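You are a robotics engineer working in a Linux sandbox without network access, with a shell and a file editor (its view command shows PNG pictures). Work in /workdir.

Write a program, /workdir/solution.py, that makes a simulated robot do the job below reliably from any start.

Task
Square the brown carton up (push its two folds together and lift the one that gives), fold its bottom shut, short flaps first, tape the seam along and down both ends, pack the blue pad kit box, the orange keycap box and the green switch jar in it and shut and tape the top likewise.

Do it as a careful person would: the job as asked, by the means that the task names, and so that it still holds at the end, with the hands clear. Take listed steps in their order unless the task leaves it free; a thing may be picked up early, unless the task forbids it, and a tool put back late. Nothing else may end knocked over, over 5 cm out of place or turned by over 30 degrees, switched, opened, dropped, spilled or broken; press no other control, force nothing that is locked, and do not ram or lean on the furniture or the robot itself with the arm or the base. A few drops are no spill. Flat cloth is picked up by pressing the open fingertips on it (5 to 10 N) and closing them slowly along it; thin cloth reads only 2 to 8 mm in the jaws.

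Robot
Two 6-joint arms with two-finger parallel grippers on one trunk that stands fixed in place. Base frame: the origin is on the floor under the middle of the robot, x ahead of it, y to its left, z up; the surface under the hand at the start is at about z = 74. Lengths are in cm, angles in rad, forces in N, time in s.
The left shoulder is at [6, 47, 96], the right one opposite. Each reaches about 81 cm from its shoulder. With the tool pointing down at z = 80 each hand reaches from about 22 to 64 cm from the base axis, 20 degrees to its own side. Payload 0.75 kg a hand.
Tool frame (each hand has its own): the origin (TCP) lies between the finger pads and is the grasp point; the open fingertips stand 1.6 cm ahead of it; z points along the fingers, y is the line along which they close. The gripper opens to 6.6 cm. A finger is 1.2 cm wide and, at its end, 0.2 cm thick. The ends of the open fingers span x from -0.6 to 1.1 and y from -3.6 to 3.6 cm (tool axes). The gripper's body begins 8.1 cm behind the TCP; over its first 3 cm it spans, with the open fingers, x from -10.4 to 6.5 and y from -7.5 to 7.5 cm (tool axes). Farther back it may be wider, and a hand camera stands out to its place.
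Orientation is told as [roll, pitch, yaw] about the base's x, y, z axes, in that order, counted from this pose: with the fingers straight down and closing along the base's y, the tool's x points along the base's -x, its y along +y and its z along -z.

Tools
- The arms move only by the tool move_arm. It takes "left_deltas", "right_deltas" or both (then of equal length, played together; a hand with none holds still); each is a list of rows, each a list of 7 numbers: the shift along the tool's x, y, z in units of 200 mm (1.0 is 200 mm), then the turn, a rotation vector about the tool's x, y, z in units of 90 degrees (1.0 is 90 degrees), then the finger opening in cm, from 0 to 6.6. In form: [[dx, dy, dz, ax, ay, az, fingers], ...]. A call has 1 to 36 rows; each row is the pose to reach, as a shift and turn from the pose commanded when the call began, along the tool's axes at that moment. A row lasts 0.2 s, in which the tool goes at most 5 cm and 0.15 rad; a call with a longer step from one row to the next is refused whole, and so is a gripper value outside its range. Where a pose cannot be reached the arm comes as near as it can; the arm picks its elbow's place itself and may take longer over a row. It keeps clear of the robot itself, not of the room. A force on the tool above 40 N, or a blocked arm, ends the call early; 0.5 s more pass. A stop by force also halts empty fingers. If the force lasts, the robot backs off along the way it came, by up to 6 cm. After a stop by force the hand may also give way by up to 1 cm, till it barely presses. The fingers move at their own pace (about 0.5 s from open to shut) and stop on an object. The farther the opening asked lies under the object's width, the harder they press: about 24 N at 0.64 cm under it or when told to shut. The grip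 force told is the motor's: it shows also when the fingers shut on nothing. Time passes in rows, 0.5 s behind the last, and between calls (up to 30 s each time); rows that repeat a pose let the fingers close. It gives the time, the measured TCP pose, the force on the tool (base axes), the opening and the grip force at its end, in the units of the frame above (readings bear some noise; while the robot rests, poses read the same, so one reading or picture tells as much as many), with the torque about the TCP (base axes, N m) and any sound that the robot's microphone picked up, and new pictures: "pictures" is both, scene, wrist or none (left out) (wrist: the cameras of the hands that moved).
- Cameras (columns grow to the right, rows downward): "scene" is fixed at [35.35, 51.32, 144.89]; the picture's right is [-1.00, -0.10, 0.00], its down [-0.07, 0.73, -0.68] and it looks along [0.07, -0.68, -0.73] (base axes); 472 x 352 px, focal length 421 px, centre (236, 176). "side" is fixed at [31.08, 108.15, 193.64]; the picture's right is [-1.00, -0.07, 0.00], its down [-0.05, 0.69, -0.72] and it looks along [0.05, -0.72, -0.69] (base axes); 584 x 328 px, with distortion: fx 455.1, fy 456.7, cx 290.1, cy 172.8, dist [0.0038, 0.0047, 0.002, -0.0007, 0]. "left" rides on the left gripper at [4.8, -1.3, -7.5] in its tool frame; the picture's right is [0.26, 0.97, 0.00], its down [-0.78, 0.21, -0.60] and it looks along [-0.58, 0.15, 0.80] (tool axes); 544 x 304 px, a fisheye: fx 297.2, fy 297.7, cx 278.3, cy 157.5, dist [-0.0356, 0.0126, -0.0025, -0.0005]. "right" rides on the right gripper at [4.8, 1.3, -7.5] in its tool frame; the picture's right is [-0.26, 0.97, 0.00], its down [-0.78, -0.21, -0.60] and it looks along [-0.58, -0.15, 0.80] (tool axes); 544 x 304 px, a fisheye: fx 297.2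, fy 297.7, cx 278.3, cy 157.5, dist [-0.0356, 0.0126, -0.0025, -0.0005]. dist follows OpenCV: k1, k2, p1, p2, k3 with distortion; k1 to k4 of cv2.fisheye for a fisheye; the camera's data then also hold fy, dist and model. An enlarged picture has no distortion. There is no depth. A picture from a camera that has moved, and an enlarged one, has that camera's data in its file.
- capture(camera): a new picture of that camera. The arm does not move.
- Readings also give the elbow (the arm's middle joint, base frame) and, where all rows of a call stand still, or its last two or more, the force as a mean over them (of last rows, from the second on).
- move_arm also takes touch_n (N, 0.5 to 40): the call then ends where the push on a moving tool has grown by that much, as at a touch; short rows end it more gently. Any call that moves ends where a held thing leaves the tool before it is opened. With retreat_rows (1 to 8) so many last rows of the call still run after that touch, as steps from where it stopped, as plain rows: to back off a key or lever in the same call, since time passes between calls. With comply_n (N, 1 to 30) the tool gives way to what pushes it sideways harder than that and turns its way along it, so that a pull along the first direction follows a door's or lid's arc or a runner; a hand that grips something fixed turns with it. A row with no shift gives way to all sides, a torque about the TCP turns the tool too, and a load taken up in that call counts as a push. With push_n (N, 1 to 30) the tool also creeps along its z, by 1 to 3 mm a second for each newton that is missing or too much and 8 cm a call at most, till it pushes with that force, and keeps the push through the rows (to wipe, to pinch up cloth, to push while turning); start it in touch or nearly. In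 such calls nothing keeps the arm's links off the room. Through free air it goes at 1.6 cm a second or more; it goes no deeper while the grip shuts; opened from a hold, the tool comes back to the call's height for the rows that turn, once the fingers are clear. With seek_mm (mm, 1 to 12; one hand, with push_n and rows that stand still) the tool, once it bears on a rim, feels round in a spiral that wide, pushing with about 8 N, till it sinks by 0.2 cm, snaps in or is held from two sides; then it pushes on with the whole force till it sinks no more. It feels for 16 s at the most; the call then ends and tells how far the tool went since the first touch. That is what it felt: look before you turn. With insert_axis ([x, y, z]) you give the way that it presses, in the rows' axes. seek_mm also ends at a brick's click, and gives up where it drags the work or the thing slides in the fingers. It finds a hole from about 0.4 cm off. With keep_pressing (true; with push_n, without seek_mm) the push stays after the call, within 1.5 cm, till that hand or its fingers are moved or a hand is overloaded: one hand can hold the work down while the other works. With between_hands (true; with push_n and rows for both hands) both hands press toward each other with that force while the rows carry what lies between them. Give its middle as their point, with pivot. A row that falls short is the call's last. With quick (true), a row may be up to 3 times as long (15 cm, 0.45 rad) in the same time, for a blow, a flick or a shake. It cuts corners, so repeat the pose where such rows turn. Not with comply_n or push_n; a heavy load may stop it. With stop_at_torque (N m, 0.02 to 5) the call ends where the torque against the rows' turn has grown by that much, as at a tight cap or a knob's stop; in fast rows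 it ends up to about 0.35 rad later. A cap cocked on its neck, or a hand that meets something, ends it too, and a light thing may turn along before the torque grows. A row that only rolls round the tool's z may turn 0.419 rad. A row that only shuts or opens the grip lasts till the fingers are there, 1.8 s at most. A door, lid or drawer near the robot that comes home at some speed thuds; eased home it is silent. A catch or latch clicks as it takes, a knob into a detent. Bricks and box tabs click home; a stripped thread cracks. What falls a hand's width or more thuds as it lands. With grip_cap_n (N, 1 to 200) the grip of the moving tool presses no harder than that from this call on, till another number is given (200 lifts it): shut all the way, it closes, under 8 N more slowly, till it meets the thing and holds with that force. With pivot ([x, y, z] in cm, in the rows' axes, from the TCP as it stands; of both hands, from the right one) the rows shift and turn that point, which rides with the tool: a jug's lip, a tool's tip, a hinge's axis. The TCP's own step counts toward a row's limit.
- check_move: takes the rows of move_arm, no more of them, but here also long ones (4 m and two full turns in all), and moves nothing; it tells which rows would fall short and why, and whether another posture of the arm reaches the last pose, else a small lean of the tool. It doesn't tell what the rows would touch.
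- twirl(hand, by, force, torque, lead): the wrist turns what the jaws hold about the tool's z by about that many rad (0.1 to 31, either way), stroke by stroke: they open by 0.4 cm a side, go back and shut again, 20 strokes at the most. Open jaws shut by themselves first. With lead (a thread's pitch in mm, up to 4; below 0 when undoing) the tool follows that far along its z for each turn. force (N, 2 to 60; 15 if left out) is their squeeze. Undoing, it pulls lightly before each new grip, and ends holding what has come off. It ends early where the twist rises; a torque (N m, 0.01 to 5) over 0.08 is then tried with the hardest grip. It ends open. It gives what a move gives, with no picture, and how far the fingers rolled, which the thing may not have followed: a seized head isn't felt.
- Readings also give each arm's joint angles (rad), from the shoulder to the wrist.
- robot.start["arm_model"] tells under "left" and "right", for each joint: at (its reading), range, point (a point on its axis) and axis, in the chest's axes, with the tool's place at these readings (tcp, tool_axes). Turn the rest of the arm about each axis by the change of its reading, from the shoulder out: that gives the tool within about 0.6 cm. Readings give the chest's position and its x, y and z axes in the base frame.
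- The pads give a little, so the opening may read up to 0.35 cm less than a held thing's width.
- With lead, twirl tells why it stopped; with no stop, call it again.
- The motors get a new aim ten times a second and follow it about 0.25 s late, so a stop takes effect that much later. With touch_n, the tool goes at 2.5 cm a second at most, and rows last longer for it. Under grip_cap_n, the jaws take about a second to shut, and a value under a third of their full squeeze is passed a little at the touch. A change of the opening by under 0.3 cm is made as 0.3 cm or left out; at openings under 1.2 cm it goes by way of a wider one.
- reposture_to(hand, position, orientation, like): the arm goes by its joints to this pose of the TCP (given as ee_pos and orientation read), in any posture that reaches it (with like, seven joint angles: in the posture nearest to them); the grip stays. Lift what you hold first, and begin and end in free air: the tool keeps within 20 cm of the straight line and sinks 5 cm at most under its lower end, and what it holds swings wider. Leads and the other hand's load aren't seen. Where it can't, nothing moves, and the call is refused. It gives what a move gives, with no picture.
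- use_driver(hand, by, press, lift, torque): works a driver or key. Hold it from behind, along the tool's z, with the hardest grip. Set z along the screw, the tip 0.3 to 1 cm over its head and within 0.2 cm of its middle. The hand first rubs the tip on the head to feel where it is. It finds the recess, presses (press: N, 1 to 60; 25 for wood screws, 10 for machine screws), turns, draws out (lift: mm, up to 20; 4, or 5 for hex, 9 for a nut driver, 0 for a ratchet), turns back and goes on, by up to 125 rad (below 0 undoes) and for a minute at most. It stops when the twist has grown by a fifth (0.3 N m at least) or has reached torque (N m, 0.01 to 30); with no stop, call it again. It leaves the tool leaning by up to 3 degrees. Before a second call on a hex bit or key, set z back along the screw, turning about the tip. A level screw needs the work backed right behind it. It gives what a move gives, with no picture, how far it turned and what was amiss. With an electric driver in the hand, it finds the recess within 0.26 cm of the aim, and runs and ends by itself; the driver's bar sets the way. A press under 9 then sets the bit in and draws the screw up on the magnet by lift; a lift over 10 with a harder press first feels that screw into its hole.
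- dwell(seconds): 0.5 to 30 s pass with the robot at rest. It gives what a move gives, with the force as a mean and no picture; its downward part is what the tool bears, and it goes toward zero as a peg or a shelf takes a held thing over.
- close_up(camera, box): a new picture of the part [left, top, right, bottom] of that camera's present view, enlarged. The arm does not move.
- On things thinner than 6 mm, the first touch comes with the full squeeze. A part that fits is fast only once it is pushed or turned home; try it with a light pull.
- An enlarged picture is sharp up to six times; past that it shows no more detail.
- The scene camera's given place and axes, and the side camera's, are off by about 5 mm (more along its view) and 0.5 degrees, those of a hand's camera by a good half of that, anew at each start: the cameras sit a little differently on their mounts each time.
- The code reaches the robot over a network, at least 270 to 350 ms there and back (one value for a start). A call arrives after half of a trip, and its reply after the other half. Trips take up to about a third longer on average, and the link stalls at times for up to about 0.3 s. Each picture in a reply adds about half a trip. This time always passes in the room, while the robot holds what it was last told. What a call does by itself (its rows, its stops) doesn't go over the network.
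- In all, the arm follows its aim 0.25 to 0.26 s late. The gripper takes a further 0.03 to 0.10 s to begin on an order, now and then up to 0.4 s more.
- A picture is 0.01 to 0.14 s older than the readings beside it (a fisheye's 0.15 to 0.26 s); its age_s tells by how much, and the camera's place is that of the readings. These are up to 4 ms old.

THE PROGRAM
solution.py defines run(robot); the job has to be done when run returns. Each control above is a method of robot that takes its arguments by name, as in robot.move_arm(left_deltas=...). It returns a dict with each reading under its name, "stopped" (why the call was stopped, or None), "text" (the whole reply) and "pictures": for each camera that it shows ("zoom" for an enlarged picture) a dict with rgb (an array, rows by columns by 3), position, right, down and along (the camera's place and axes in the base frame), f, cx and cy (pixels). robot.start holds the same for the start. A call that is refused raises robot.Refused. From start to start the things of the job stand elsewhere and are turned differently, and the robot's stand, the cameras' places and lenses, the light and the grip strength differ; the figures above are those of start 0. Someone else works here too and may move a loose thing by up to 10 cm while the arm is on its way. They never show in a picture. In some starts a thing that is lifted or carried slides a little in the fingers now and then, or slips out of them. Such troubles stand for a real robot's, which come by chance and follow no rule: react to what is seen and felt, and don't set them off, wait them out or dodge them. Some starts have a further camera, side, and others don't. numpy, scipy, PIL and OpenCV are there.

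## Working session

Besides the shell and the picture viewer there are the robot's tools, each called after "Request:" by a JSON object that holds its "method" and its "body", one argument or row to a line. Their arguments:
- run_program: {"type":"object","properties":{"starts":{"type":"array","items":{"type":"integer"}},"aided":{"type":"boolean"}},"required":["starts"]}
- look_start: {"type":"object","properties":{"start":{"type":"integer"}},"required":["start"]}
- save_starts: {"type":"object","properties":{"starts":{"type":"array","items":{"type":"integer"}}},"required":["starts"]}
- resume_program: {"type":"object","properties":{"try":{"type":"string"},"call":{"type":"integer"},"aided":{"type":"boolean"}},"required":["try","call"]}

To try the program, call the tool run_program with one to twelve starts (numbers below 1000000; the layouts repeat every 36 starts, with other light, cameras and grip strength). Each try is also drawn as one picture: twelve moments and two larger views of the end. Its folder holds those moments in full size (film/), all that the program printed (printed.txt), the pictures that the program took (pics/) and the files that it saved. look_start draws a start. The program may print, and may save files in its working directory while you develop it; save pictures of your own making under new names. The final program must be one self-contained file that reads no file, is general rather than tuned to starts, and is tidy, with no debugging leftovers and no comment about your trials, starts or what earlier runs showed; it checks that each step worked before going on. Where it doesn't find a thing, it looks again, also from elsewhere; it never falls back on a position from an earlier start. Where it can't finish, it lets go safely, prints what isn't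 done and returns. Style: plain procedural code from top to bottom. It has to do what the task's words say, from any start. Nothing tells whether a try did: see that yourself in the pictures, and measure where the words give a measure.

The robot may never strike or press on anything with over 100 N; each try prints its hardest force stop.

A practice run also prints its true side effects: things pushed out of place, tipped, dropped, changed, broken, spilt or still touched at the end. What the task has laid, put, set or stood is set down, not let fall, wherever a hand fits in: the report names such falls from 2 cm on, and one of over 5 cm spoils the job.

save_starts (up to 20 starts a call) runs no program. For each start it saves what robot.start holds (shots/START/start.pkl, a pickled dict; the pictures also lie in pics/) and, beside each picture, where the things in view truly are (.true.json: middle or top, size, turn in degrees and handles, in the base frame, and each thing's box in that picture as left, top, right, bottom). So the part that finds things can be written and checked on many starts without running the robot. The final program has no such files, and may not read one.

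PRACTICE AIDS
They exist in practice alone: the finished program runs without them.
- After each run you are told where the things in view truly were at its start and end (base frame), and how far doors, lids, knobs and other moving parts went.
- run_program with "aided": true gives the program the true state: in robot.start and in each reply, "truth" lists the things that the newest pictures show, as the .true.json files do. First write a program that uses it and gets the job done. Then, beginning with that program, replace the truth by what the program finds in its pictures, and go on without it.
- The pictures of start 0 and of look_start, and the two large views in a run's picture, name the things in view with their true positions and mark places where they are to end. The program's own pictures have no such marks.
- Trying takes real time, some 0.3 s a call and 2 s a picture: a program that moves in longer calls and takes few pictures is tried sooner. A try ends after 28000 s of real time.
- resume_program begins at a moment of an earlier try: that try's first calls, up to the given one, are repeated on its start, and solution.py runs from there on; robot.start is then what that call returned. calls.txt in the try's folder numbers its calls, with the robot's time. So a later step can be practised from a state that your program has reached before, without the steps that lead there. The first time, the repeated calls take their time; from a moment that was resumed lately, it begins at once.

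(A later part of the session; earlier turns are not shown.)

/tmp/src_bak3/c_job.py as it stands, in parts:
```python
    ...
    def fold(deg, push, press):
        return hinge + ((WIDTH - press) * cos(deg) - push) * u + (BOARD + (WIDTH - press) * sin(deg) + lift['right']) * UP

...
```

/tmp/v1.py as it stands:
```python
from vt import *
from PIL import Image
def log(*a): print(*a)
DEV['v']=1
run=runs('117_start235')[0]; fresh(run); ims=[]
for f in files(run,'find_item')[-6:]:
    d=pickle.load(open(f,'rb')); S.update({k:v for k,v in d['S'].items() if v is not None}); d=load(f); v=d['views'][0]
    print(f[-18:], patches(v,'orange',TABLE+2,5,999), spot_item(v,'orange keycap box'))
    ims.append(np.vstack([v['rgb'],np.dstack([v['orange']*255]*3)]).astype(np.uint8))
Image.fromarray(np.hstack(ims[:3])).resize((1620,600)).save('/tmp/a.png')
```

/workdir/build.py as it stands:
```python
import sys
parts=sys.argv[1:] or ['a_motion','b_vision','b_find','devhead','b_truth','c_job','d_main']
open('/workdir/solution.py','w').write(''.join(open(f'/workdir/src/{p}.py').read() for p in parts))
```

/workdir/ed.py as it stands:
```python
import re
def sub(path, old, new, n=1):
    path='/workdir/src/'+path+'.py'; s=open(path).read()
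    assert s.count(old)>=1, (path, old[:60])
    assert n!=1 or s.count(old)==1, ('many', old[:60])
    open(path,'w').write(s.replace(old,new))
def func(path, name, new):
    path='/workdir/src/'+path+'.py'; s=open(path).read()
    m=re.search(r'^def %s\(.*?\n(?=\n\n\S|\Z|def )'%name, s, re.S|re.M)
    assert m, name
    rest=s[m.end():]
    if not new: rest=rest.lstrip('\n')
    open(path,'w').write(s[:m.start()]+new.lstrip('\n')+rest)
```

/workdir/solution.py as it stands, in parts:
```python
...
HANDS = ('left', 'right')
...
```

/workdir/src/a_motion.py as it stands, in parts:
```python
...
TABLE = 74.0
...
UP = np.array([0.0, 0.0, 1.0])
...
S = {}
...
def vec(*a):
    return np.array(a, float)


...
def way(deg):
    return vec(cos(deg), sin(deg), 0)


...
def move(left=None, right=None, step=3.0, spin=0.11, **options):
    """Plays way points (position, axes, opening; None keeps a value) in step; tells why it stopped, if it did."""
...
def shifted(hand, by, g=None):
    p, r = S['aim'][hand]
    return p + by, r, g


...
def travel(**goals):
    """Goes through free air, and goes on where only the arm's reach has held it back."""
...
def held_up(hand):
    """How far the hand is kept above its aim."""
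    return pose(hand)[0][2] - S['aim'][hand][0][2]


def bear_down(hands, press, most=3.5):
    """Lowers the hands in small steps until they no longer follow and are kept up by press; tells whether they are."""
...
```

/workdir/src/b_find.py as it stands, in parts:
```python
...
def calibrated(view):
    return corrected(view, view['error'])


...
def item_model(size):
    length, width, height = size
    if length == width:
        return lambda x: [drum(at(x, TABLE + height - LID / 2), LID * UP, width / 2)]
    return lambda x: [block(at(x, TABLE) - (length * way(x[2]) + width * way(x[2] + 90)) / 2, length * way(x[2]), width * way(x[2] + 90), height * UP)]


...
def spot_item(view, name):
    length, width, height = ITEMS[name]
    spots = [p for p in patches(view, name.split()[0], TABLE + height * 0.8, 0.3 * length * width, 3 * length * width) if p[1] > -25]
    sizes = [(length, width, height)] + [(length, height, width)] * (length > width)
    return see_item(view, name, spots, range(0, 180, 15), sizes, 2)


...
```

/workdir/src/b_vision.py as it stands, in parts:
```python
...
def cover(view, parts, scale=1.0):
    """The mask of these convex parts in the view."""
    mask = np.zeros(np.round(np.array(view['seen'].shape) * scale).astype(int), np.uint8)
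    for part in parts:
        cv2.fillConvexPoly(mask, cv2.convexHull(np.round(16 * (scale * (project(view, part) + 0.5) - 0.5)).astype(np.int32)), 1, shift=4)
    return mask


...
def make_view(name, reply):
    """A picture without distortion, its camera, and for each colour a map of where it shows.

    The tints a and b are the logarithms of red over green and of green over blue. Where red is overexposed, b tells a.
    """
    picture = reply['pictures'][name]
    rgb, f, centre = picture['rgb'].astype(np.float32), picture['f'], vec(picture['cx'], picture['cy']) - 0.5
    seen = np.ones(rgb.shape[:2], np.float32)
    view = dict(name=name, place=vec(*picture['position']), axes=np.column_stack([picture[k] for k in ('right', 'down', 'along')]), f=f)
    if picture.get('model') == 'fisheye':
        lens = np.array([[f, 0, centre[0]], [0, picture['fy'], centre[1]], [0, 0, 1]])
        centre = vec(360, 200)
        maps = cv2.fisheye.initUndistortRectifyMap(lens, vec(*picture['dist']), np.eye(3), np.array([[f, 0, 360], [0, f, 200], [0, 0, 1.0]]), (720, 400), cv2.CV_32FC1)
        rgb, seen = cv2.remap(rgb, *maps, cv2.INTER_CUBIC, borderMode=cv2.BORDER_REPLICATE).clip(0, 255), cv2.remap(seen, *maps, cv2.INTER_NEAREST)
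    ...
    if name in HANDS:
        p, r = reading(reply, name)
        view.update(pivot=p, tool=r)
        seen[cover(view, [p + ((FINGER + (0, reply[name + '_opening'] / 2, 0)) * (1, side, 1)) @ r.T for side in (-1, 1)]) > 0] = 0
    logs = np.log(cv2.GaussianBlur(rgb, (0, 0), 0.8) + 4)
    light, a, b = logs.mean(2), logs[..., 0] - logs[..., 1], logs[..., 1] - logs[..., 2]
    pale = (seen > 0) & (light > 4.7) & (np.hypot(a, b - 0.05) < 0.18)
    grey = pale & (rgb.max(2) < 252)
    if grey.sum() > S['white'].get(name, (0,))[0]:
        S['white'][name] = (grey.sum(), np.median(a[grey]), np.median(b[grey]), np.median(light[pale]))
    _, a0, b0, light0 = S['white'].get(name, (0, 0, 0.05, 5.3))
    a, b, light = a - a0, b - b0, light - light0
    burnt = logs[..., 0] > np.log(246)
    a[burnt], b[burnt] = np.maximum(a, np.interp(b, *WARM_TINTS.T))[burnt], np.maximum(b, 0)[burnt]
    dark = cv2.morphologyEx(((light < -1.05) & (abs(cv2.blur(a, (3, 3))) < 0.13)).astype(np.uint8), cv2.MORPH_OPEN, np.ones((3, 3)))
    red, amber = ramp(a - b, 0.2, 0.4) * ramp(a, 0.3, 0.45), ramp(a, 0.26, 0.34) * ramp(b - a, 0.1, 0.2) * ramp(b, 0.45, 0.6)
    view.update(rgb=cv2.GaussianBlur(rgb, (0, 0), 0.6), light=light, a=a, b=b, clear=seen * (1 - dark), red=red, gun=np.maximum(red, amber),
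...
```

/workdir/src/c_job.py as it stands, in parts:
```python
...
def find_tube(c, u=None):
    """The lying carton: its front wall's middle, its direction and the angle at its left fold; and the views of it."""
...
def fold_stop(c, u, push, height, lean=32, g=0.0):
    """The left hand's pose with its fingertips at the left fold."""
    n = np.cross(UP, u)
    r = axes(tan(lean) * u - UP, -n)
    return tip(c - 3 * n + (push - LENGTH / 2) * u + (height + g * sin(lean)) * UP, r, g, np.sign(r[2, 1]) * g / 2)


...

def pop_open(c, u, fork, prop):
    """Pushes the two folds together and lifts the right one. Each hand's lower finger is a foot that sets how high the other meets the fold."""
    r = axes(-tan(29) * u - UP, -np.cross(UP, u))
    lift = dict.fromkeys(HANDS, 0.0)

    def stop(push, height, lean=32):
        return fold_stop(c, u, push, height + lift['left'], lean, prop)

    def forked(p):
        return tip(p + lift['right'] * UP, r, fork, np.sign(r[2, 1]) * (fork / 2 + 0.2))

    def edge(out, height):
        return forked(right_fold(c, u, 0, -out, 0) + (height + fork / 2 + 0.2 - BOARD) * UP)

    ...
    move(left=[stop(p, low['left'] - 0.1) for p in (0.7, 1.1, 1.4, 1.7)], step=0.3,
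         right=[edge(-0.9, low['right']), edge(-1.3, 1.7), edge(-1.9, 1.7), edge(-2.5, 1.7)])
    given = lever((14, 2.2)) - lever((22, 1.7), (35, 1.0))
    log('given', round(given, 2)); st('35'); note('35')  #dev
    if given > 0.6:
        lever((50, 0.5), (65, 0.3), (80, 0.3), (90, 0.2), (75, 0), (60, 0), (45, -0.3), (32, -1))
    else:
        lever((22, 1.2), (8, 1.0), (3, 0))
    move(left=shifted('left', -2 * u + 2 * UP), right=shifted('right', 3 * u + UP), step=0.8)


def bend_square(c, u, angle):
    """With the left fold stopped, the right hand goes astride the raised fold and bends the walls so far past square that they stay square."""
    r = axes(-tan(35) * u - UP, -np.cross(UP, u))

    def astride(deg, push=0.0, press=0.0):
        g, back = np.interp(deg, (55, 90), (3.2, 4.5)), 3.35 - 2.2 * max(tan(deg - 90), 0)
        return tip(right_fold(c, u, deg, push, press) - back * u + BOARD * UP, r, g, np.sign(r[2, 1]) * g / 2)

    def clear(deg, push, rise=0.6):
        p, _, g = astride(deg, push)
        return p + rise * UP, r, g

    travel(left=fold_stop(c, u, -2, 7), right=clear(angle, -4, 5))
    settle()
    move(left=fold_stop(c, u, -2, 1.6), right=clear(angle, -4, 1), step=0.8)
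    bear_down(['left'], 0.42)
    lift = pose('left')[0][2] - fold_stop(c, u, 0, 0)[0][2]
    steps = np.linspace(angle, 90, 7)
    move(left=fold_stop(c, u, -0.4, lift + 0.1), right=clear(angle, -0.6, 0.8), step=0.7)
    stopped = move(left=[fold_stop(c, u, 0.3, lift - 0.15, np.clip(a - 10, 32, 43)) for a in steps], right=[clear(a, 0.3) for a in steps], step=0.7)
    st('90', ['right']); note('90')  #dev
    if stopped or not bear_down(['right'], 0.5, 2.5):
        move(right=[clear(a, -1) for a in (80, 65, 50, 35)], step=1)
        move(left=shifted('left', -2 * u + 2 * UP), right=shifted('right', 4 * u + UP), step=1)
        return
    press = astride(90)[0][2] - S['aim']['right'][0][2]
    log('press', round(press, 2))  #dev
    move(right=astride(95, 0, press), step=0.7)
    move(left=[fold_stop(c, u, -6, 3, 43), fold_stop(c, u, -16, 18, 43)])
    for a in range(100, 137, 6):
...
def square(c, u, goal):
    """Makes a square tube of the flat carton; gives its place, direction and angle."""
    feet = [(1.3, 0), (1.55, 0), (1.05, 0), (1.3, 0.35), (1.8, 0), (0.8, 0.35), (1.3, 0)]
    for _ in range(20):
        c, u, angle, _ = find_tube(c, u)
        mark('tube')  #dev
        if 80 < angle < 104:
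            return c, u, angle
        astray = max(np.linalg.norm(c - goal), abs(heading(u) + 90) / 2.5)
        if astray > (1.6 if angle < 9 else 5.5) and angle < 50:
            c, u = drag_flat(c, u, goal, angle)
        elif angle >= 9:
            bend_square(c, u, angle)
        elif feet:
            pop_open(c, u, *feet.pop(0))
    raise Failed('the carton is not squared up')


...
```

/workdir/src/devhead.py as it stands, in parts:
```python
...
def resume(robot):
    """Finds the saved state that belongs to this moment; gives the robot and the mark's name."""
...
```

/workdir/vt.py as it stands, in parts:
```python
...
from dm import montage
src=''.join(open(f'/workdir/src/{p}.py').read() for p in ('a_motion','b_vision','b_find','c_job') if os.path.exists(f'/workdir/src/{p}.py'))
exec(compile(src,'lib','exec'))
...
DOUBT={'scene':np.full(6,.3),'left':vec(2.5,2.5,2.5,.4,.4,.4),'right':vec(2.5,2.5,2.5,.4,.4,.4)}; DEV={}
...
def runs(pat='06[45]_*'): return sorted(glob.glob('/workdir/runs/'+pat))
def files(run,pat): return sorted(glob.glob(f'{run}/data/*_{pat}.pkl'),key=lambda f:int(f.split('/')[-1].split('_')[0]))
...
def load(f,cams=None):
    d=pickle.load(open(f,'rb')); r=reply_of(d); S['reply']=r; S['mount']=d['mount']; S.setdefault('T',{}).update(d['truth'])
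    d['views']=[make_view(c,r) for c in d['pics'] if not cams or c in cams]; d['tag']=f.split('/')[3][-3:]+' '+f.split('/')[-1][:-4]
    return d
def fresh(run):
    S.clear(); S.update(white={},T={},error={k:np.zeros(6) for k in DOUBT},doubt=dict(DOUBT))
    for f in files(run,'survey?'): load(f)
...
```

View /tmp/a.png

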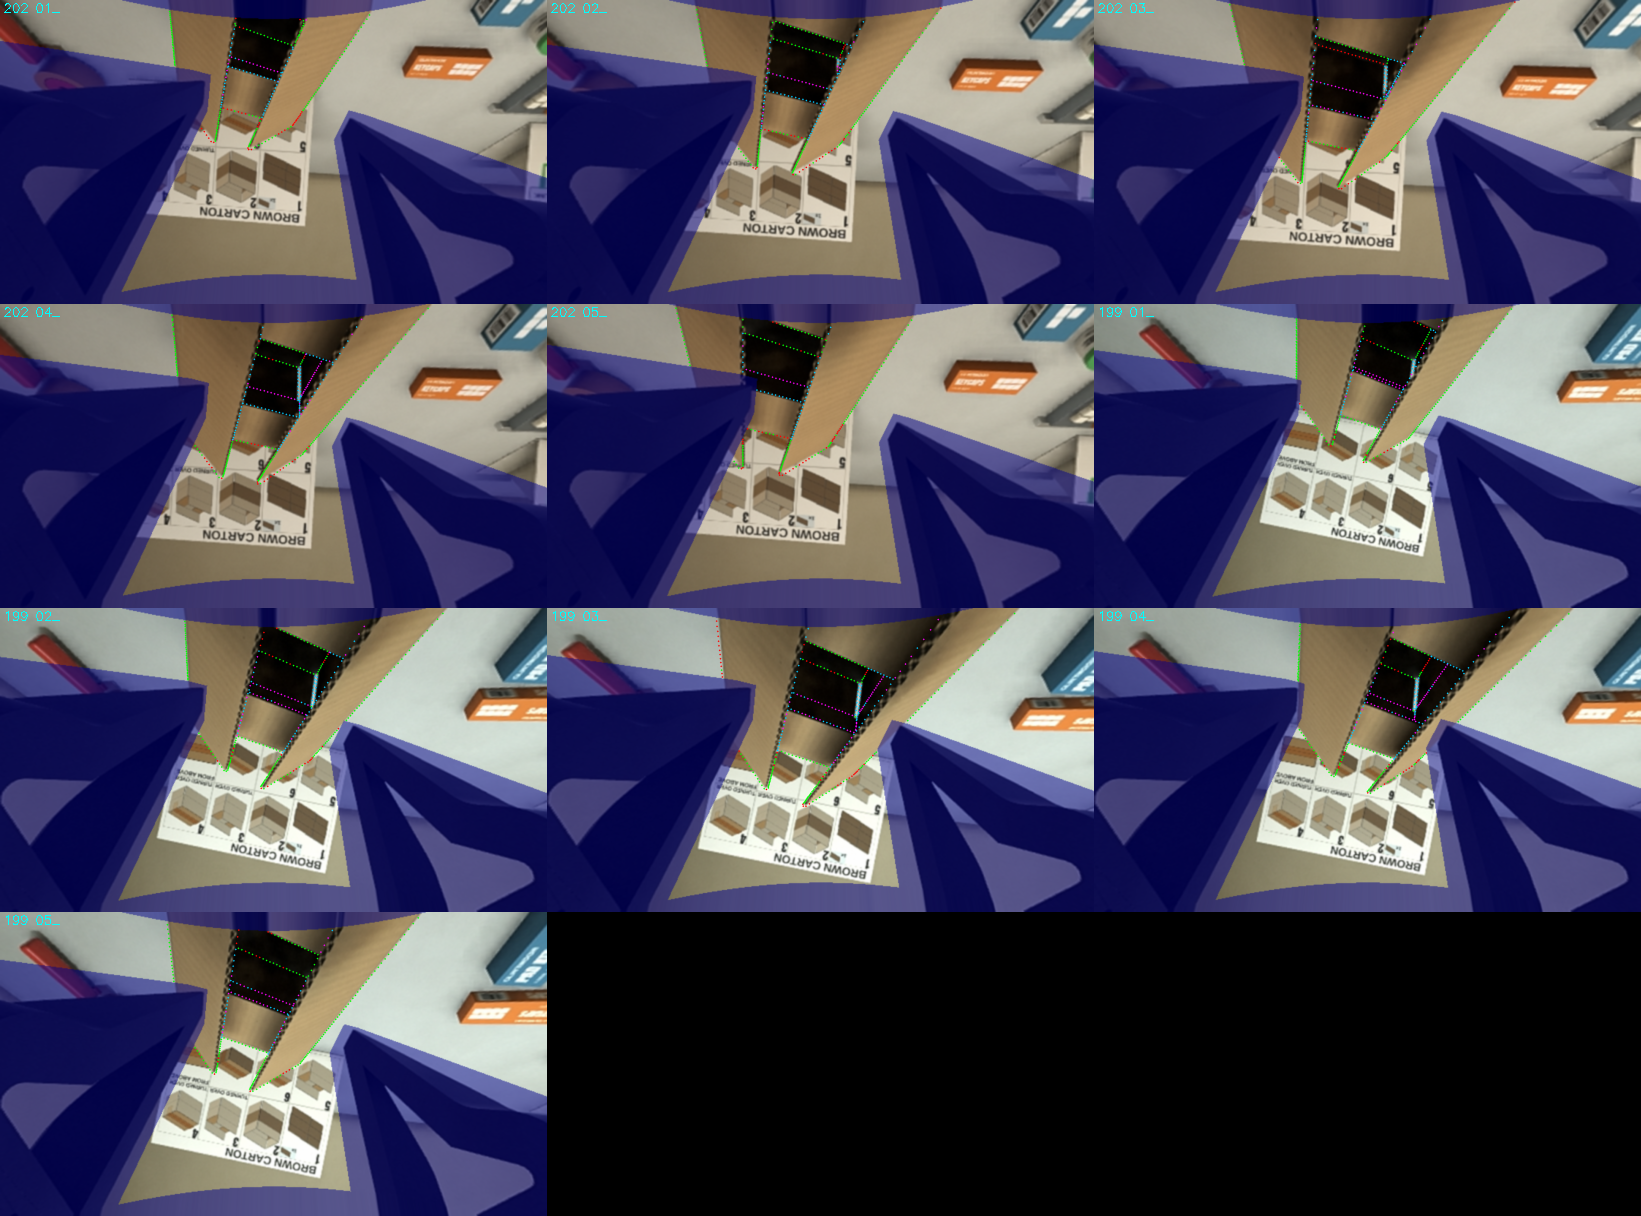

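View /tmp/b.png

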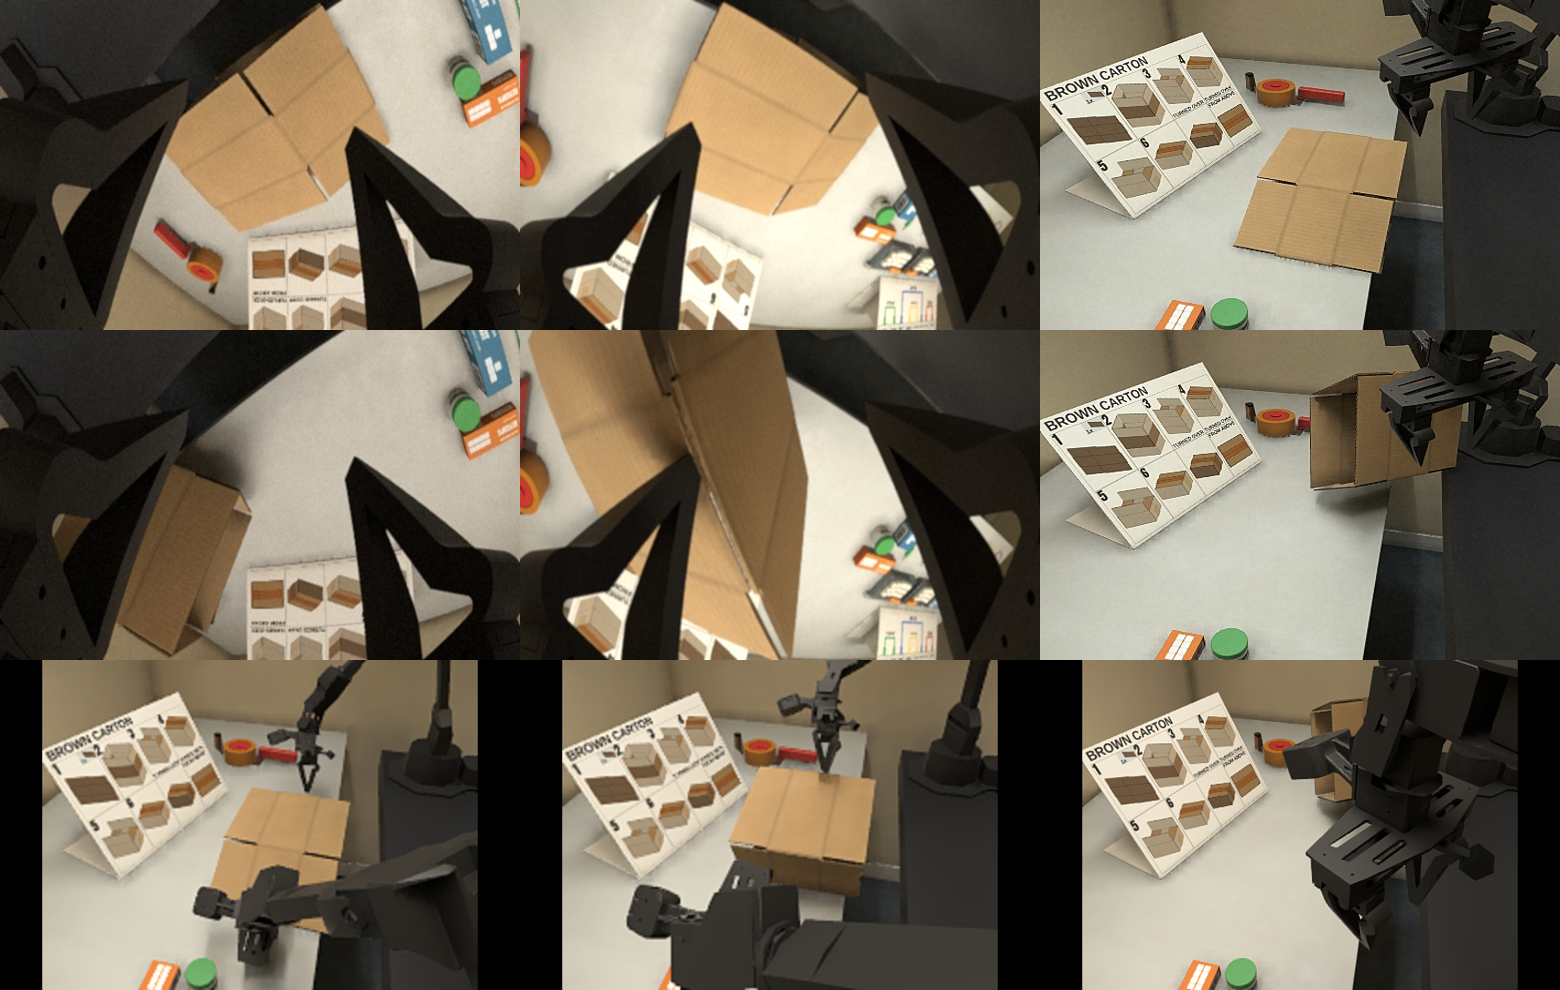

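```bash
cd /workdir; export OMP_NUM_THREADS=1 OPENBLAS_NUM_THREADS=1; rm /tmp/a.png; PYTHONPATH=.:$PYTHONPATH python3 /tmp/v1.py; python3 - <<'EOF'
import glob,re
rows=[]
for f in sorted(glob.glob('/workdir/runs/*/log.txt')):
    if int(f.split('/')[3][:3])<96: continue
    L=open(f).read().split('\n'); lift=None
    for i,l in enumerate(L):
        if l.startswith('lift'): lift=float(l.split(',')[1].split(']')[0])
        if l.startswith('  90 r'):
            e=[float(x) for x in re.search(r'err=\[(.*?)\]',l).group(1).split()]
            pr=next((x.split()[1] for x in L[i+1:i+3] if x.startswith('press')),None)
            nxt=next((x for x in L[i+1:] if ' tube [' in x),''); prv=next((x for x in L[i::-1] if ' tube [' in x),'')
            g=lambda s: s and s.split(']')[0].split()[-1]
            rows.append((e[2],lift,pr,g(prv),g(nxt),f.split('/')[3]))
rows.sort(key=lambda r:r[0]); print(len(rows))
for r in rows[:4]+rows[-14:]: print(r)
print('odd'); [print(r) for r in rows if r[2] is None or not r[4] or not 80<float(r[4])<104]
import numpy as np
a=np.array([(r[1],float(r[2])) for r in rows if r[2] and r[1] is not None and r[0]<.8]); print(a.mean(0),a.std(0),np.corrcoef(a.T)[0,1],a.min(0),a.max(0))
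EOF
```

```text
a/53_find_item.pkl [array([51.1, 36.1])] None
a/54_find_item.pkl [] None
a/55_find_item.pkl [array([52.2, 34.5])] None
     item oran (12.0, 4.8, 2.6) [ 55.8  32.7 138.3] 0.6 63 0.48 26
     item oran (12.0, 2.6, 4.8) [ 55.   32.3 133.8] 0.28 52 0.51 12
a/56_find_item.pkl [array([54.1, 33.5])] None
a/57_find_item.pkl [array([ 71.5, -32.7]), array([54.9, 30.5])] None
a/58_find_item.pkl [array([ 64.4, -51.5])] None
62
(-0.4, -0.06, '0.65', '31.', '90.5', '112_start250')
(-0.3, 0.34, '0.9', '29.9', '91.6', '099_start213')
(-0.3, 0.01, '0.4', '30.', '93.3', '106_start222')
(-0.3, -0.03, '1.15', '32.2', '91.1', '111_start247')
(0.1, 0.19, '0.65', '29.9', '92.7', '111_start241')
(0.1, -0.12, '1.15', '30.6', '90.5', '112_start253')
(0.3, 0.25, '0.4', '30.8', '91.4', '106_start221')
(0.3, 0.22, '0.4', '31.3', '91.2', '112_start257')
(0.8, -0.66, '-0.35', '31.5', '92.6', '111_start240')
(1.2, -0.4, '-0.6', '31.8', '91.2', '099_start212')
(1.2, -0.25, '-0.6', '31.', '85.7', '099_start215')
(1.2, -0.65, '-0.6', '33.2', '91.8', '111_start238')
(1.2, 0.65, '-0.6', '27.', '91.4', '111_start248')
(1.6, -0.48, '-0.6', '29.7', '92.', '112_start256')
(1.6, -0.44, '-0.6', '29.9', '36.5', '117_start292')
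(1.7, -0.43, '-0.6', '29.7', '91.6', '106_start220')
(1.7, -0.19, '-0.6', '31.8', '92.', '111_start242')
(1.7, -0.02, '-0.6', '31.4', '47.', '111_start245')
odd
(-0.1, 0.17, '0.9', '31.2', '27.', '112_start259')
(1.6, -0.44, '-0.6', '29.9', '36.5', '117_start292')
(1.7, -0.02, '-0.6', '31.4', '47.', '111_start245')
[0.06153846 0.79903846] [0.1561851  0.23131946] -0.14074864892532463 [-0.29  0.4 ] [0.42 1.4 ]
```

View /tmp/a.png

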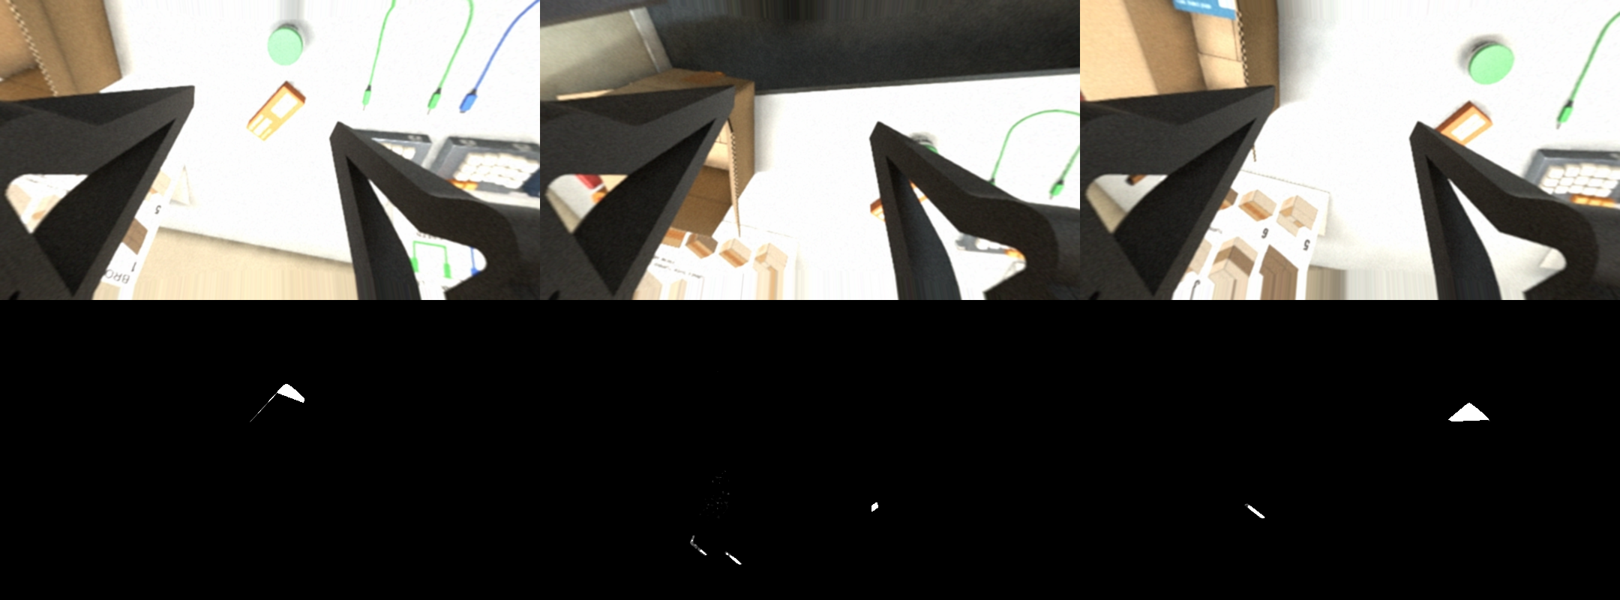

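```bash
cd /workdir; export OMP_NUM_THREADS=1 OPENBLAS_NUM_THREADS=1; cat > /tmp/v2.py <<'EOF'
from vt import *
def log(*a): pass
run=runs('117_start235')[0]; fresh(run)
for f in files(run,'find_item')[-6:-1]+files(run,'find_item')[1:2]:
    d=pickle.load(open(f,'rb')); S.update({k:v for k,v in d['S'].items() if v is not None}); d=load(f); v=calibrated(d['views'][0])
    parts=item_model((12,4.8,2.6))(vec(57.1,32.8,139)); m=(cover(v,parts)>0)&(v['clear']>.9)&(v['b']>.25)
    if m.sum(): print(f[-18:], m.sum(), 'rgb',np.percentile(v['rgb'][m],[15,50,85],axis=0).round().tolist(), 'b',np.percentile(v['b'][m],[15,50,85]).round(2).tolist(), 'a',np.percentile(v['a'][m],[15,50,85]).round(2).tolist(), np.round(S['white']['left'],2).tolist())
    m=(v['brown']>.9)&(v['light']>-.3)&(v['rgb'][...,0]>245)
    if m.sum(): print('    card',m.sum(), np.percentile(v['b'][m],[50,90,99]).round(2).tolist())
EOF
PYTHONPATH=.:$PYTHONPATH python3 /tmp/v2.py; grep -n "'orange'\|name.split()\[0\]" src/b_*.py src/c_job.py | cut -c1-140; ls t*.py | tr '\n' ' '
```

```text
a/53_find_item.pkl 721 rgb [[247.0, 198.0, 128.0], [253.0, 229.0, 145.0], [255.0, 232.0, 151.0]] b [0.26, 0.29, 0.32] a [0.19, 0.2, 0.2] [51296.0, 0.07, 0.15, 5.42]
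    card 1054 [0.28, 0.32, 0.35]
a/54_find_item.pkl 78 rgb [[156.0, 87.0, 50.0], [169.0, 94.0, 54.0], [241.0, 174.0, 107.0]] b [0.29, 0.36, 0.42] a [0.23, 0.45, 0.5] [51296.0, 0.07, 0.15, 5.42]
    card 108 [0.28, 0.35, 0.37]
a/55_find_item.pkl 556 rgb [[142.0, 79.0, 48.0], [246.0, 180.0, 118.0], [255.0, 210.0, 137.0]] b [0.26, 0.28, 0.35] a [0.19, 0.23, 0.48] [51296.0, 0.07, 0.15, 5.42]
    card 833 [0.27, 0.32, 0.36]
a/56_find_item.pkl 563 rgb [[246.0, 194.0, 122.0], [252.0, 216.0, 132.0], [255.0, 219.0, 139.0]] b [0.28, 0.32, 0.35] a [0.2, 0.2, 0.33] [51296.0, 0.07, 0.15, 5.42]
    card 683 [0.31, 0.35, 0.36]
a/57_find_item.pkl 3974 rgb [[153.0, 86.0, 50.0], [248.0, 198.0, 123.0], [255.0, 209.0, 133.0]] b [0.28, 0.32, 0.38] a [0.2, 0.25, 0.49] [51296.0, 0.07, 0.15, 5.42]
    card 2521 [0.3, 0.34, 0.35]
a/09_find_item.pkl 1524 rgb [[246.0, 191.0, 122.0], [252.0, 203.0, 131.0], [255.0, 211.0, 146.0]] b [0.31, 0.38, 0.42] a [0.2, 0.44, 0.53] [46846.0, 0.0, 0.04, 5.55]
    card 20956 [0.26, 0.27, 0.34]
src/b_find.py:108:    areas = [np.sum((v[name.split()[0]] > 0.6) * (abs(cv2.blur(v['a'], (3, 3)) - 0.08) > 0.34) * cover(v, [floor]) * cover
src/b_find.py:165:    colour, fits = name.split()[0], []
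src/b_find.py:181:    spots = [p for p in patches(view, name.split()[0], TABLE + height * 0.8, 0.3 * length * width, 3 * length * width) if 
t1.py t10.py t11.py t12.py t13.py t14.py t15.py t16.py t17.py t18.py t19.py t2.py t20.py t21.py t22.py t23.py t24.py t25.py t3.py t30.py t31.py t32.py t33.py t34.py t4.py t40.py t41.py t5.py t50.py t51.py t52.py t53.py t54.py t55.py t56.py t57.py t58.py t59.py t6.py t60.py t61.py t62.py t63.py t64.py t65.py t7.py t70.py t71.py t72.py t73.py t74.py t8.py t80.py t81.py t82.py t83.py t84.py t85.py t86.py t87.py t9.py t9b.py topview.py 
```

```bash
cd /workdir; export OMP_NUM_THREADS=1 OPENBLAS_NUM_THREADS=1; python3 - <<'EOF'
import glob,pickle,numpy as np
for run in sorted(glob.glob('/workdir/runs/11[127]_start*')):
    fs=sorted(glob.glob(run+'/data/*.pkl'),key=lambda f:int(f.split('/')[-1].split('_')[0])); seq={}; prev=None
    for f in fs:
        w=pickle.load(open(f,'rb'))['S']['white']
        for k,v in (w or {}).items():
            if not seq.get(k) or seq[k][-1][1]!=tuple(v): seq.setdefault(k,[]).append((prev,tuple(v)))
        prev=f.split('/')[-1][:-4]
    for k,s in seq.items():
        early=[x for x in s if int(x[0].split('_')[0])<=3]; e=early[-1][1] if early else (0,0,0,0); l=s[-1][1]
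        if max(abs(e[1]-l[1]),abs(e[2]-l[2]))>.025 or abs(e[3]-l[3])>.2 or e[0]<8000: print(run[-12:],k,' '.join(f"{n[:9]}:{int(v[0]/1000)}k,{v[1]:.2f},{v[2]:.2f},{v[3]:.2f}" for n,v in s))
EOF
```

```text
111_start235 left 01_find_t:25k,0.02,0.07,5.55 04_take_i:43k,0.00,0.03,5.51 05_take_i:50k,0.00,0.03,5.36
111_start241 right 01_find_t:67k,0.02,0.06,5.28 13_find_t:77k,0.02,0.06,5.26 19_find_s:77k,0.02,0.06,5.32 20_find_g:118k,0.02,0.07,5.04
112_start235 left 01_find_t:25k,0.02,0.07,5.55 04_take_i:33k,-0.00,0.03,5.55 05_take_i:40k,0.00,0.03,5.48 20_sight_:49k,0.06,0.14,5.42
112_start256 right 01_find_t:69k,0.01,0.09,5.31 16_find_t:76k,0.01,0.09,5.35 17_find_t:77k,0.01,0.09,5.35 20_find_s:77k,0.01,0.09,5.31 21_find_s:82k,0.01,0.09,5.36 22_find_g:117k,0.02,0.12,5.11
117_start235 left 01_find_t:25k,0.02,0.07,5.55 04_take_i:32k,-0.00,0.03,5.55 05_take_i:45k,-0.00,0.03,5.46 08_take_i:46k,0.00,0.04,5.55 23_sight_:51k,0.07,0.15,5.42
117_start277 right 01_find_t:66k,-0.01,0.05,5.20 16_find_t:77k,-0.01,0.05,5.17 22_find_s:77k,-0.01,0.05,5.20 24_find_g:116k,-0.01,0.06,4.99
```

```bash
cd /workdir; export OMP_NUM_THREADS=1 OPENBLAS_NUM_THREADS=1; cp -r src /tmp/src_bak18; cat > /tmp/e3.py <<'EOF'
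from ed import *
sub('b_vision',"    if grey.sum() > S['white'].get(name, (0,))[0]:","    if view['axes'][2, 2] < -0.6 and grey.sum() > S['white'].get(name, (0,))[0]:")
sub('b_vision',"""    The tints a and b are the logarithms of red over green and of green over blue. Where red is overexposed, b tells a.
""","""    The tints a and b are the logarithms of red over green and of green over blue. Where red is overexposed, b tells a.
    White is what the camera shows of the table when it looks down.
""")
sub('c_job','''def pop_open(c, u, fork, prop):
    """Pushes the two folds together and lifts the right one. Each hand's lower finger is a foot that sets how high the other meets the fold."""
''','''def pop_open(c, u, fork, prop):
    """Pushes the two folds together and lifts the right one; gives how much lower than it reads the right hand has felt itself to be.

    Each hand's lower finger is a foot that sets how high the other meets the fold.
    """
''')
sub('c_job','''    move(left=shifted('left', -2 * u + 2 * UP), right=shifted('right', 3 * u + UP), step=0.8)
''','''    move(left=shifted('left', -2 * u + 2 * UP), right=shifted('right', 3 * u + UP), step=0.8)
    return np.clip(lift['right'], -0.6, 0.6)
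''')
sub('c_job','''def bend_square(c, u, angle):
    """With the left fold stopped, the right hand goes astride the raised fold and bends the walls so far past square that they stay square."""
''','''def bend_square(c, u, angle, higher):
    """With the left fold stopped, the right hand goes astride the raised fold and bends the walls so far past square that they stay square.

    The hand is led this much higher. If a fingertip has caught in the fold, it lets the fold down again.
    """
''')
sub('c_job',"        return p + rise * UP, r, g\n\n    travel(left=fold_stop(c, u, -2, 7)","        return p + (rise + higher) * UP, r, g\n\n    travel(left=fold_stop(c, u, -2, 7)")
sub('c_job',"    if stopped or not bear_down(['right'], 0.5, 2.5):","    if stopped or held_up('right') > 1 or not bear_down(['right'], 0.5, 2.5):")
sub('c_job',"""(0.8, 0.35), (1.3, 0)]
    for _ in range(20):""","""(0.8, 0.35), (1.3, 0)]
    felt, heights = 0, [-0.2, -0.6, 0.2] * 7
    for _ in range(20):""")
sub('c_job',"            bend_square(c, u, angle)\n","            bend_square(c, u, angle, felt + heights.pop(0))\n")
sub('c_job',"            pop_open(c, u, *feet.pop(0))","            felt = pop_open(c, u, *feet.pop(0))")
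EOF
PYTHONPATH=.:$PYTHONPATH python3 /tmp/e3.py; cat > /tmp/v3.py <<'EOF'
from vt import *
def log(*a): pass
run=runs('117_start235')[0]; S.clear(); S.update(white={},T={},error={k:np.zeros(6) for k in DOUBT},doubt=dict(DOUBT)); pit={}
for f in files(run,'*'):
    d=pickle.load(open(f,'rb')); S.update({k:d['S'][k] for k in ('error','doubt')}); d=load(f)
    for v in d['views']: pit.setdefault(d['name']+' '+v['name'],[]).append(v['axes'][2,2])
    if int(f.split('/')[-1][:2])>52: print(f[-18:], spot_item(d['views'][0],'orange keycap box'))
print({k:np.round(v,2).tolist() for k,v in S['white'].items()}); print({k:(round(min(v),2),round(max(v),2)) for k,v in pit.items()})
EOF
PYTHONPATH=.:$PYTHONPATH python3 /tmp/v3.py | sed 's/np.float64//g'
python3 - <<'EOF'
import pickle,glob
z=[pickle.load(open(f,'rb'))['pics']['scene']['along'][2] for f in glob.glob('/workdir/runs/*/data/01_find_tube.pkl')[::2]]
print(len(z),min(z),max(z))
EOF
cat > src/t_x.py <<'EOF'


def run(robot):
    robot, name = resume(robot)
    try:
        c, u, angle, _ = find_tube(vec(39.6, -8.4, TABLE), way(-92.7))
        for higher in (0.1, -0.64):
            bend_square(c, u, angle, higher)
            c, u, angle, _ = find_tube(c, u)
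            if angle > 80: break
    except Exception as trouble:
        import traceback; log('FAILED', trouble if isinstance(trouble, Failed) else traceback.format_exc()[-900:])
    log('END', S['flaws'])
EOF
python3 build.py a_motion b_vision b_find devhead b_truth c_job d_main t_x
```

```text
a/53_find_item.pkl (array([56.4, 32.2, 74. ]), array([-0.7,  0.7,  0. ]), (12.0, 4.8, 2.6))
a/54_find_item.pkl None
a/55_find_item.pkl None
a/56_find_item.pkl (array([56.6, 32.4, 74. ]), array([-0.7,  0.7,  0. ]), (12.0, 4.8, 2.6))
a/57_find_item.pkl (array([57.7, 33.3, 74. ]), array([-0.7,  0.7,  0. ]), (12.0, 4.8, 2.6))
a/58_find_item.pkl None
{'left': [45774.0, -0.0, 0.03, 5.46], 'right': [120372.0, 0.03, 0.06, 5.16]}
{'find_tube left': ((-0.74), (-0.69)), 'find_tube right': ((-0.74), (-0.7)), 'find_tube scene': ((-0.55), (-0.55)), 'survey left': ((-0.85), (-0.79)), 'survey right': ((-0.93), (-0.82)), 'take_item left': ((-0.8), (-0.4)), 'find_item left': ((-0.83), (-0.72)), 'find_standing left': ((-0.73), (-0.7)), 'find_standing right': ((-0.73), (-0.69)), 'find_standing scene': ((-0.55), (-0.55)), 'find_gun right': ((-0.8), (-0.77)), 'grip_gun right': ((-0.8), (-0.79)), 'sight_side left': ((-0.2), (-0.19)), 'hold_seam left': ((-0.48), (-0.48)), 'sight_front left': ((-0.46), (-0.45)), 'untaped left': ((-0.44), (-0.43)), 'untaped right': ((-0.47), (-0.46)), 'carton_moved right': ((-0.72), (-0.72)), 'carton_moved scene': ((-0.55), (-0.55))}
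72 -0.8504 -0.5214
```

Request:
{"method": "resume_program", "body": {
  "try": "117_start292",
  "call": 211
}}

```text
start 292: the program ran to its end; ended at 483 s after 77 calls; force stops 0; side effects: none; picture: runs/118_start292/film.png
truly, at the start (base frame, cm): brown carton middle [48.6, -23.3, 74.2], turned -118.0 degrees; blue pad kit box middle [36.0, 4.7, 75.9], turned -84.0 degrees; brown carton inside top [44.7, -21.2, 81.8], turned -118.0 degrees; orange keycap box middle [46.4, 7.5, 75.3], turned -100.0 degrees; green switch jar middle [57.5, 4.5, 76.2], turned -88.0 degrees; brown carton back wall middle [41.5, -36.5, 75.1], turned to 178.0 degrees (shut 90.0, open 0.0); brown carton back top flap middle [49.3, -40.7, 75.1], turned to 0.0 degrees (shut 90.0, open 0.0); brown carton back bottom flap middle [33.7, -32.3, 75.1], turned to 0.0 degrees (shut 90.0, open 0.0); brown carton left wall middle [50.2, -20.2, 74.8], turned to 2.0 degrees (shut 90.0, open 0.0); brown carton front top flap middle [56.4, -27.5, 74.2], turned to 0.0 degrees (shut 90.0, open 0.0); brown carton front bottom flap middle [40.8, -19.1, 74.2], turned to 0.0 degrees (shut 90.0, open 0.0); brown carton left top flap middle [57.7, -24.3, 74.8], turned to 0.0 degrees (shut 90.0, open 0.0); brown carton left bottom flap middle [42.8, -16.2, 74.8], turned to 0.0 degrees (shut 90.0, open 0.0); leaflet middle [75.5, -23.6, 87.3], turned -107.0 degrees; red tape gun middle [58.7, -61.8, 76.9], turned -5.0 degrees
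truly, at the end (base frame, cm): brown carton middle [39.6, -8.1, 74.2], turned -94.0 degrees; blue pad kit box middle [39.0, 25.3, 75.9], turned 2.0 degrees; brown carton inside top [35.2, -7.8, 81.8], turned -94.0 degrees; orange keycap box middle [53.0, 23.0, 75.3], turned -89.0 degrees; green switch jar middle [46.2, 18.3, 76.3], turned -86.0 degrees; brown carton back bottom flap middle [30.8, -7.1, 89.5], turned to 0.0 degrees (shut 90.0, open 0.0); brown carton back wall middle [39.7, -7.8, 89.5], turned to 88.8 degrees (shut 90.0, open 0.0); brown carton left bottom flap middle [32.0, 3.8, 81.9], turned to 0.4 degrees (shut 90.0, open 0.0); brown carton right bottom flap middle [30.4, -18.5, 81.9], turned to 0.0 degrees (shut 90.0, open 0.0); brown carton left wall middle [40.4, 3.2, 81.9], turned to 91.2 degrees (shut 90.0, open 0.0); brown carton right wall middle [38.9, -19.1, 81.9], turned to 91.2 degrees (shut 90.0, open 0.0); brown carton back top flap middle [48.5, -8.4, 89.5], turned to 0.0 degrees (shut 90.0, open 0.0); brown carton right top flap middle [47.3, -19.7, 81.9], turned to -0.0 degrees (shut 90.0, open 0.0); brown carton left top flap middle [48.9, 2.6, 81.9], turned to 0.0 degrees (shut 90.0, open 0.0); brown carton front bottom flap middle [30.8, -7.5, 74.2], turned to 0.3 degrees (shut 90.0, open 0.0)
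truly, parts that move: brown carton back wall turns from 90 (shut) to 0 (open) degrees: 178 at the start, 45 to 178 on the way, 88.8 at the end; brown carton back top flap turns from 90 (shut) to 0 (open) degrees: 0 at the start, 0 to 0 on the way, 0 at the end; brown carton back bottom flap turns from 90 (shut) to 0 (open) degrees: 0 at the start, 0 to 0 on the way, 0 at the end; brown carton left wall turns from 90 (shut) to 0 (open) degrees: 2 at the start, 2 to 135 on the way, 91.2 at the end; brown carton front top flap turns from 90 (shut) to 0 (open) degrees: 0 at the start, 0 to 0 on the way, 0 at the end; brown carton front bottom flap turns from 90 (shut) to 0 (open) degrees: 0 at the start, -0.1 to 0.3 on the way, 0.3 at the end; brown carton left top flap turns from 90 (shut) to 0 (open) degrees: 0 at the start, 0 to 0 on the way, 0 at the end; brown carton left bottom flap turns from 90 (shut) to 0 (open) degrees: 0 at the start, 0 to 0.5 on the way, 0.4 at the end
```

```bash
cd /workdir; cut -c1-170 runs/118_*/log.txt
```

```text
resumed 117_start292 == tube call 211 t=352
  #1 tube [ 39.6  -8.6 -92.6  29.4] share 0.85
  90 r p=[ 37.3 -18.2  92. ] err=[0.7 0.3 1.5] F=[-6. -6. 16.] o=4.4 g=0.1
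  #2 tube [ 40.   -7.7 -94.   33.8] share 0.82
  90 r p=[ 36.9 -18.   89.7] err=[ 0.3 -0.4  0. ] F=[-5. -6.  1.] o=4.49 g=0.8
press 1.29
  136 r p=[ 37.5 -10.   85.3] err=[0.2 0.1 0.7] F=[-5. -6. 10.] o=4.48 g=0.1
  #3 tube [ 40.   -7.9 -93.8  90.8] share 0.86
END []
```

```bash
cd /workdir; export OMP_NUM_THREADS=1 OPENBLAS_NUM_THREADS=1; cat > /tmp/e4.py <<'EOF'
from ed import *
sub('b_vision',"    if view['axes'][2, 2] < -0.6 and grey.sum() >","    if (name not in HANDS or view['axes'][2, 2] < -0.6) and grey.sum() >")
sub('b_vision',"    White is what the camera shows of the table when it looks down.\n","    White is what the camera shows of the table; a hand's camera learns it only while it looks down.\n")
EOF
PYTHONPATH=.:$PYTHONPATH python3 /tmp/e4.py; PYTHONPATH=.:$PYTHONPATH python3 /tmp/v3.py | head -7 | cut -c1-200; python3 build.py; for i in 19 4 0; do python3 dry.py $i > /tmp/dry_$i.txt 2>&1; echo "# $i"; grep -E "LIMIT|END|Error|CRASH" /tmp/dry_$i.txt | cut -c1-150 | head -5; done; cat final.py; python3 final.py; wc -l solution.py; grep -nE "#dev|#final|log\(|DEV|mark\(|truth|open\(" solution.py | head; cp solution.py /tmp/final_119.py; cp -r src /tmp/src_bak19
```

```text
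a/53_find_item.pkl (array([56.4, 32.2, 74. ]), array([-0.7,  0.7,  0. ]), (12.0, 4.8, 2.6))
a/54_find_item.pkl None
a/55_find_item.pkl None
a/56_find_item.pkl (array([56.6, 32.4, 74. ]), array([-0.7,  0.7,  0. ]), (12.0, 4.8, 2.6))
a/57_find_item.pkl (array([57.7, 33.3, 74. ]), array([-0.7,  0.7,  0. ]), (12.0, 4.8, 2.6))
a/58_find_item.pkl None
{'left': [45774.0, -0.0, 0.03, 5.46], 'right': [120372.0, 0.03, 0.06, 5.16], 'scene': [84232.0, 0.02, 0.04, 5.3]}
# 19
closed END []
# 4
closed END []
# 0
ready   LIMIT 237 right [5] [ 36.1 -52.8  90.9] [-0.24, -0.03, 2.14, 0.08, 1.04, 3.0] 34.1
taped   LIMIT 290 right [5] [ 34.9 -52.6  91.1] [-0.24, -0.07, 2.18, 0.08, 1.04, 3.0] 33.1
ready   LIMIT 331 right [5] [ 36.1 -52.8  90.9] [-0.24, -0.03, 2.14, 0.08, 1.04, 3.0] 34.1
taped   LIMIT 384 right [5] [ 34.9 -52.6  91.1] [-0.24, -0.07, 2.18, 0.08, 1.04, 3.0] 33.1
ready   LIMIT 553 right [5] [ 36.1 -52.8  90.9] [-0.24, -0.03, 2.14, 0.08, 1.04, 3.0] 34.1
import re
src=''.join(open(f'/workdir/src/{p}.py').read() for p in ('a_motion','b_vision','b_find','c_job','d_main'))
out=''.join(l.replace('#final ','') for l in src.splitlines(True) if not l.rstrip().endswith('#dev'))
open('/workdir/solution.py','w').write(out); print(len(out.splitlines()),'lines')
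2024 lines
2024 solution.py
384:    logs = np.log(cv2.GaussianBlur(rgb, (0, 0), 0.8) + 4)
392:    burnt = logs[..., 0] > np.log(246)
640:        line = np.log(sample(view['rgb'], pixels[:, :, -1:] + across / np.linalg.norm(across, axis=-1, keepdims=True) * np.arange(-3, 4)[:, None]) + 8)
846:    gx, gy = (cv2.Sobel(np.log(view['rgb'] + 30), cv2.CV_32F, k, 1 - k) for k in (1, 0))
1285:def pop_open(c, u, fork, prop):
1384:            felt = pop_open(c, u, *feet.pop(0))
```

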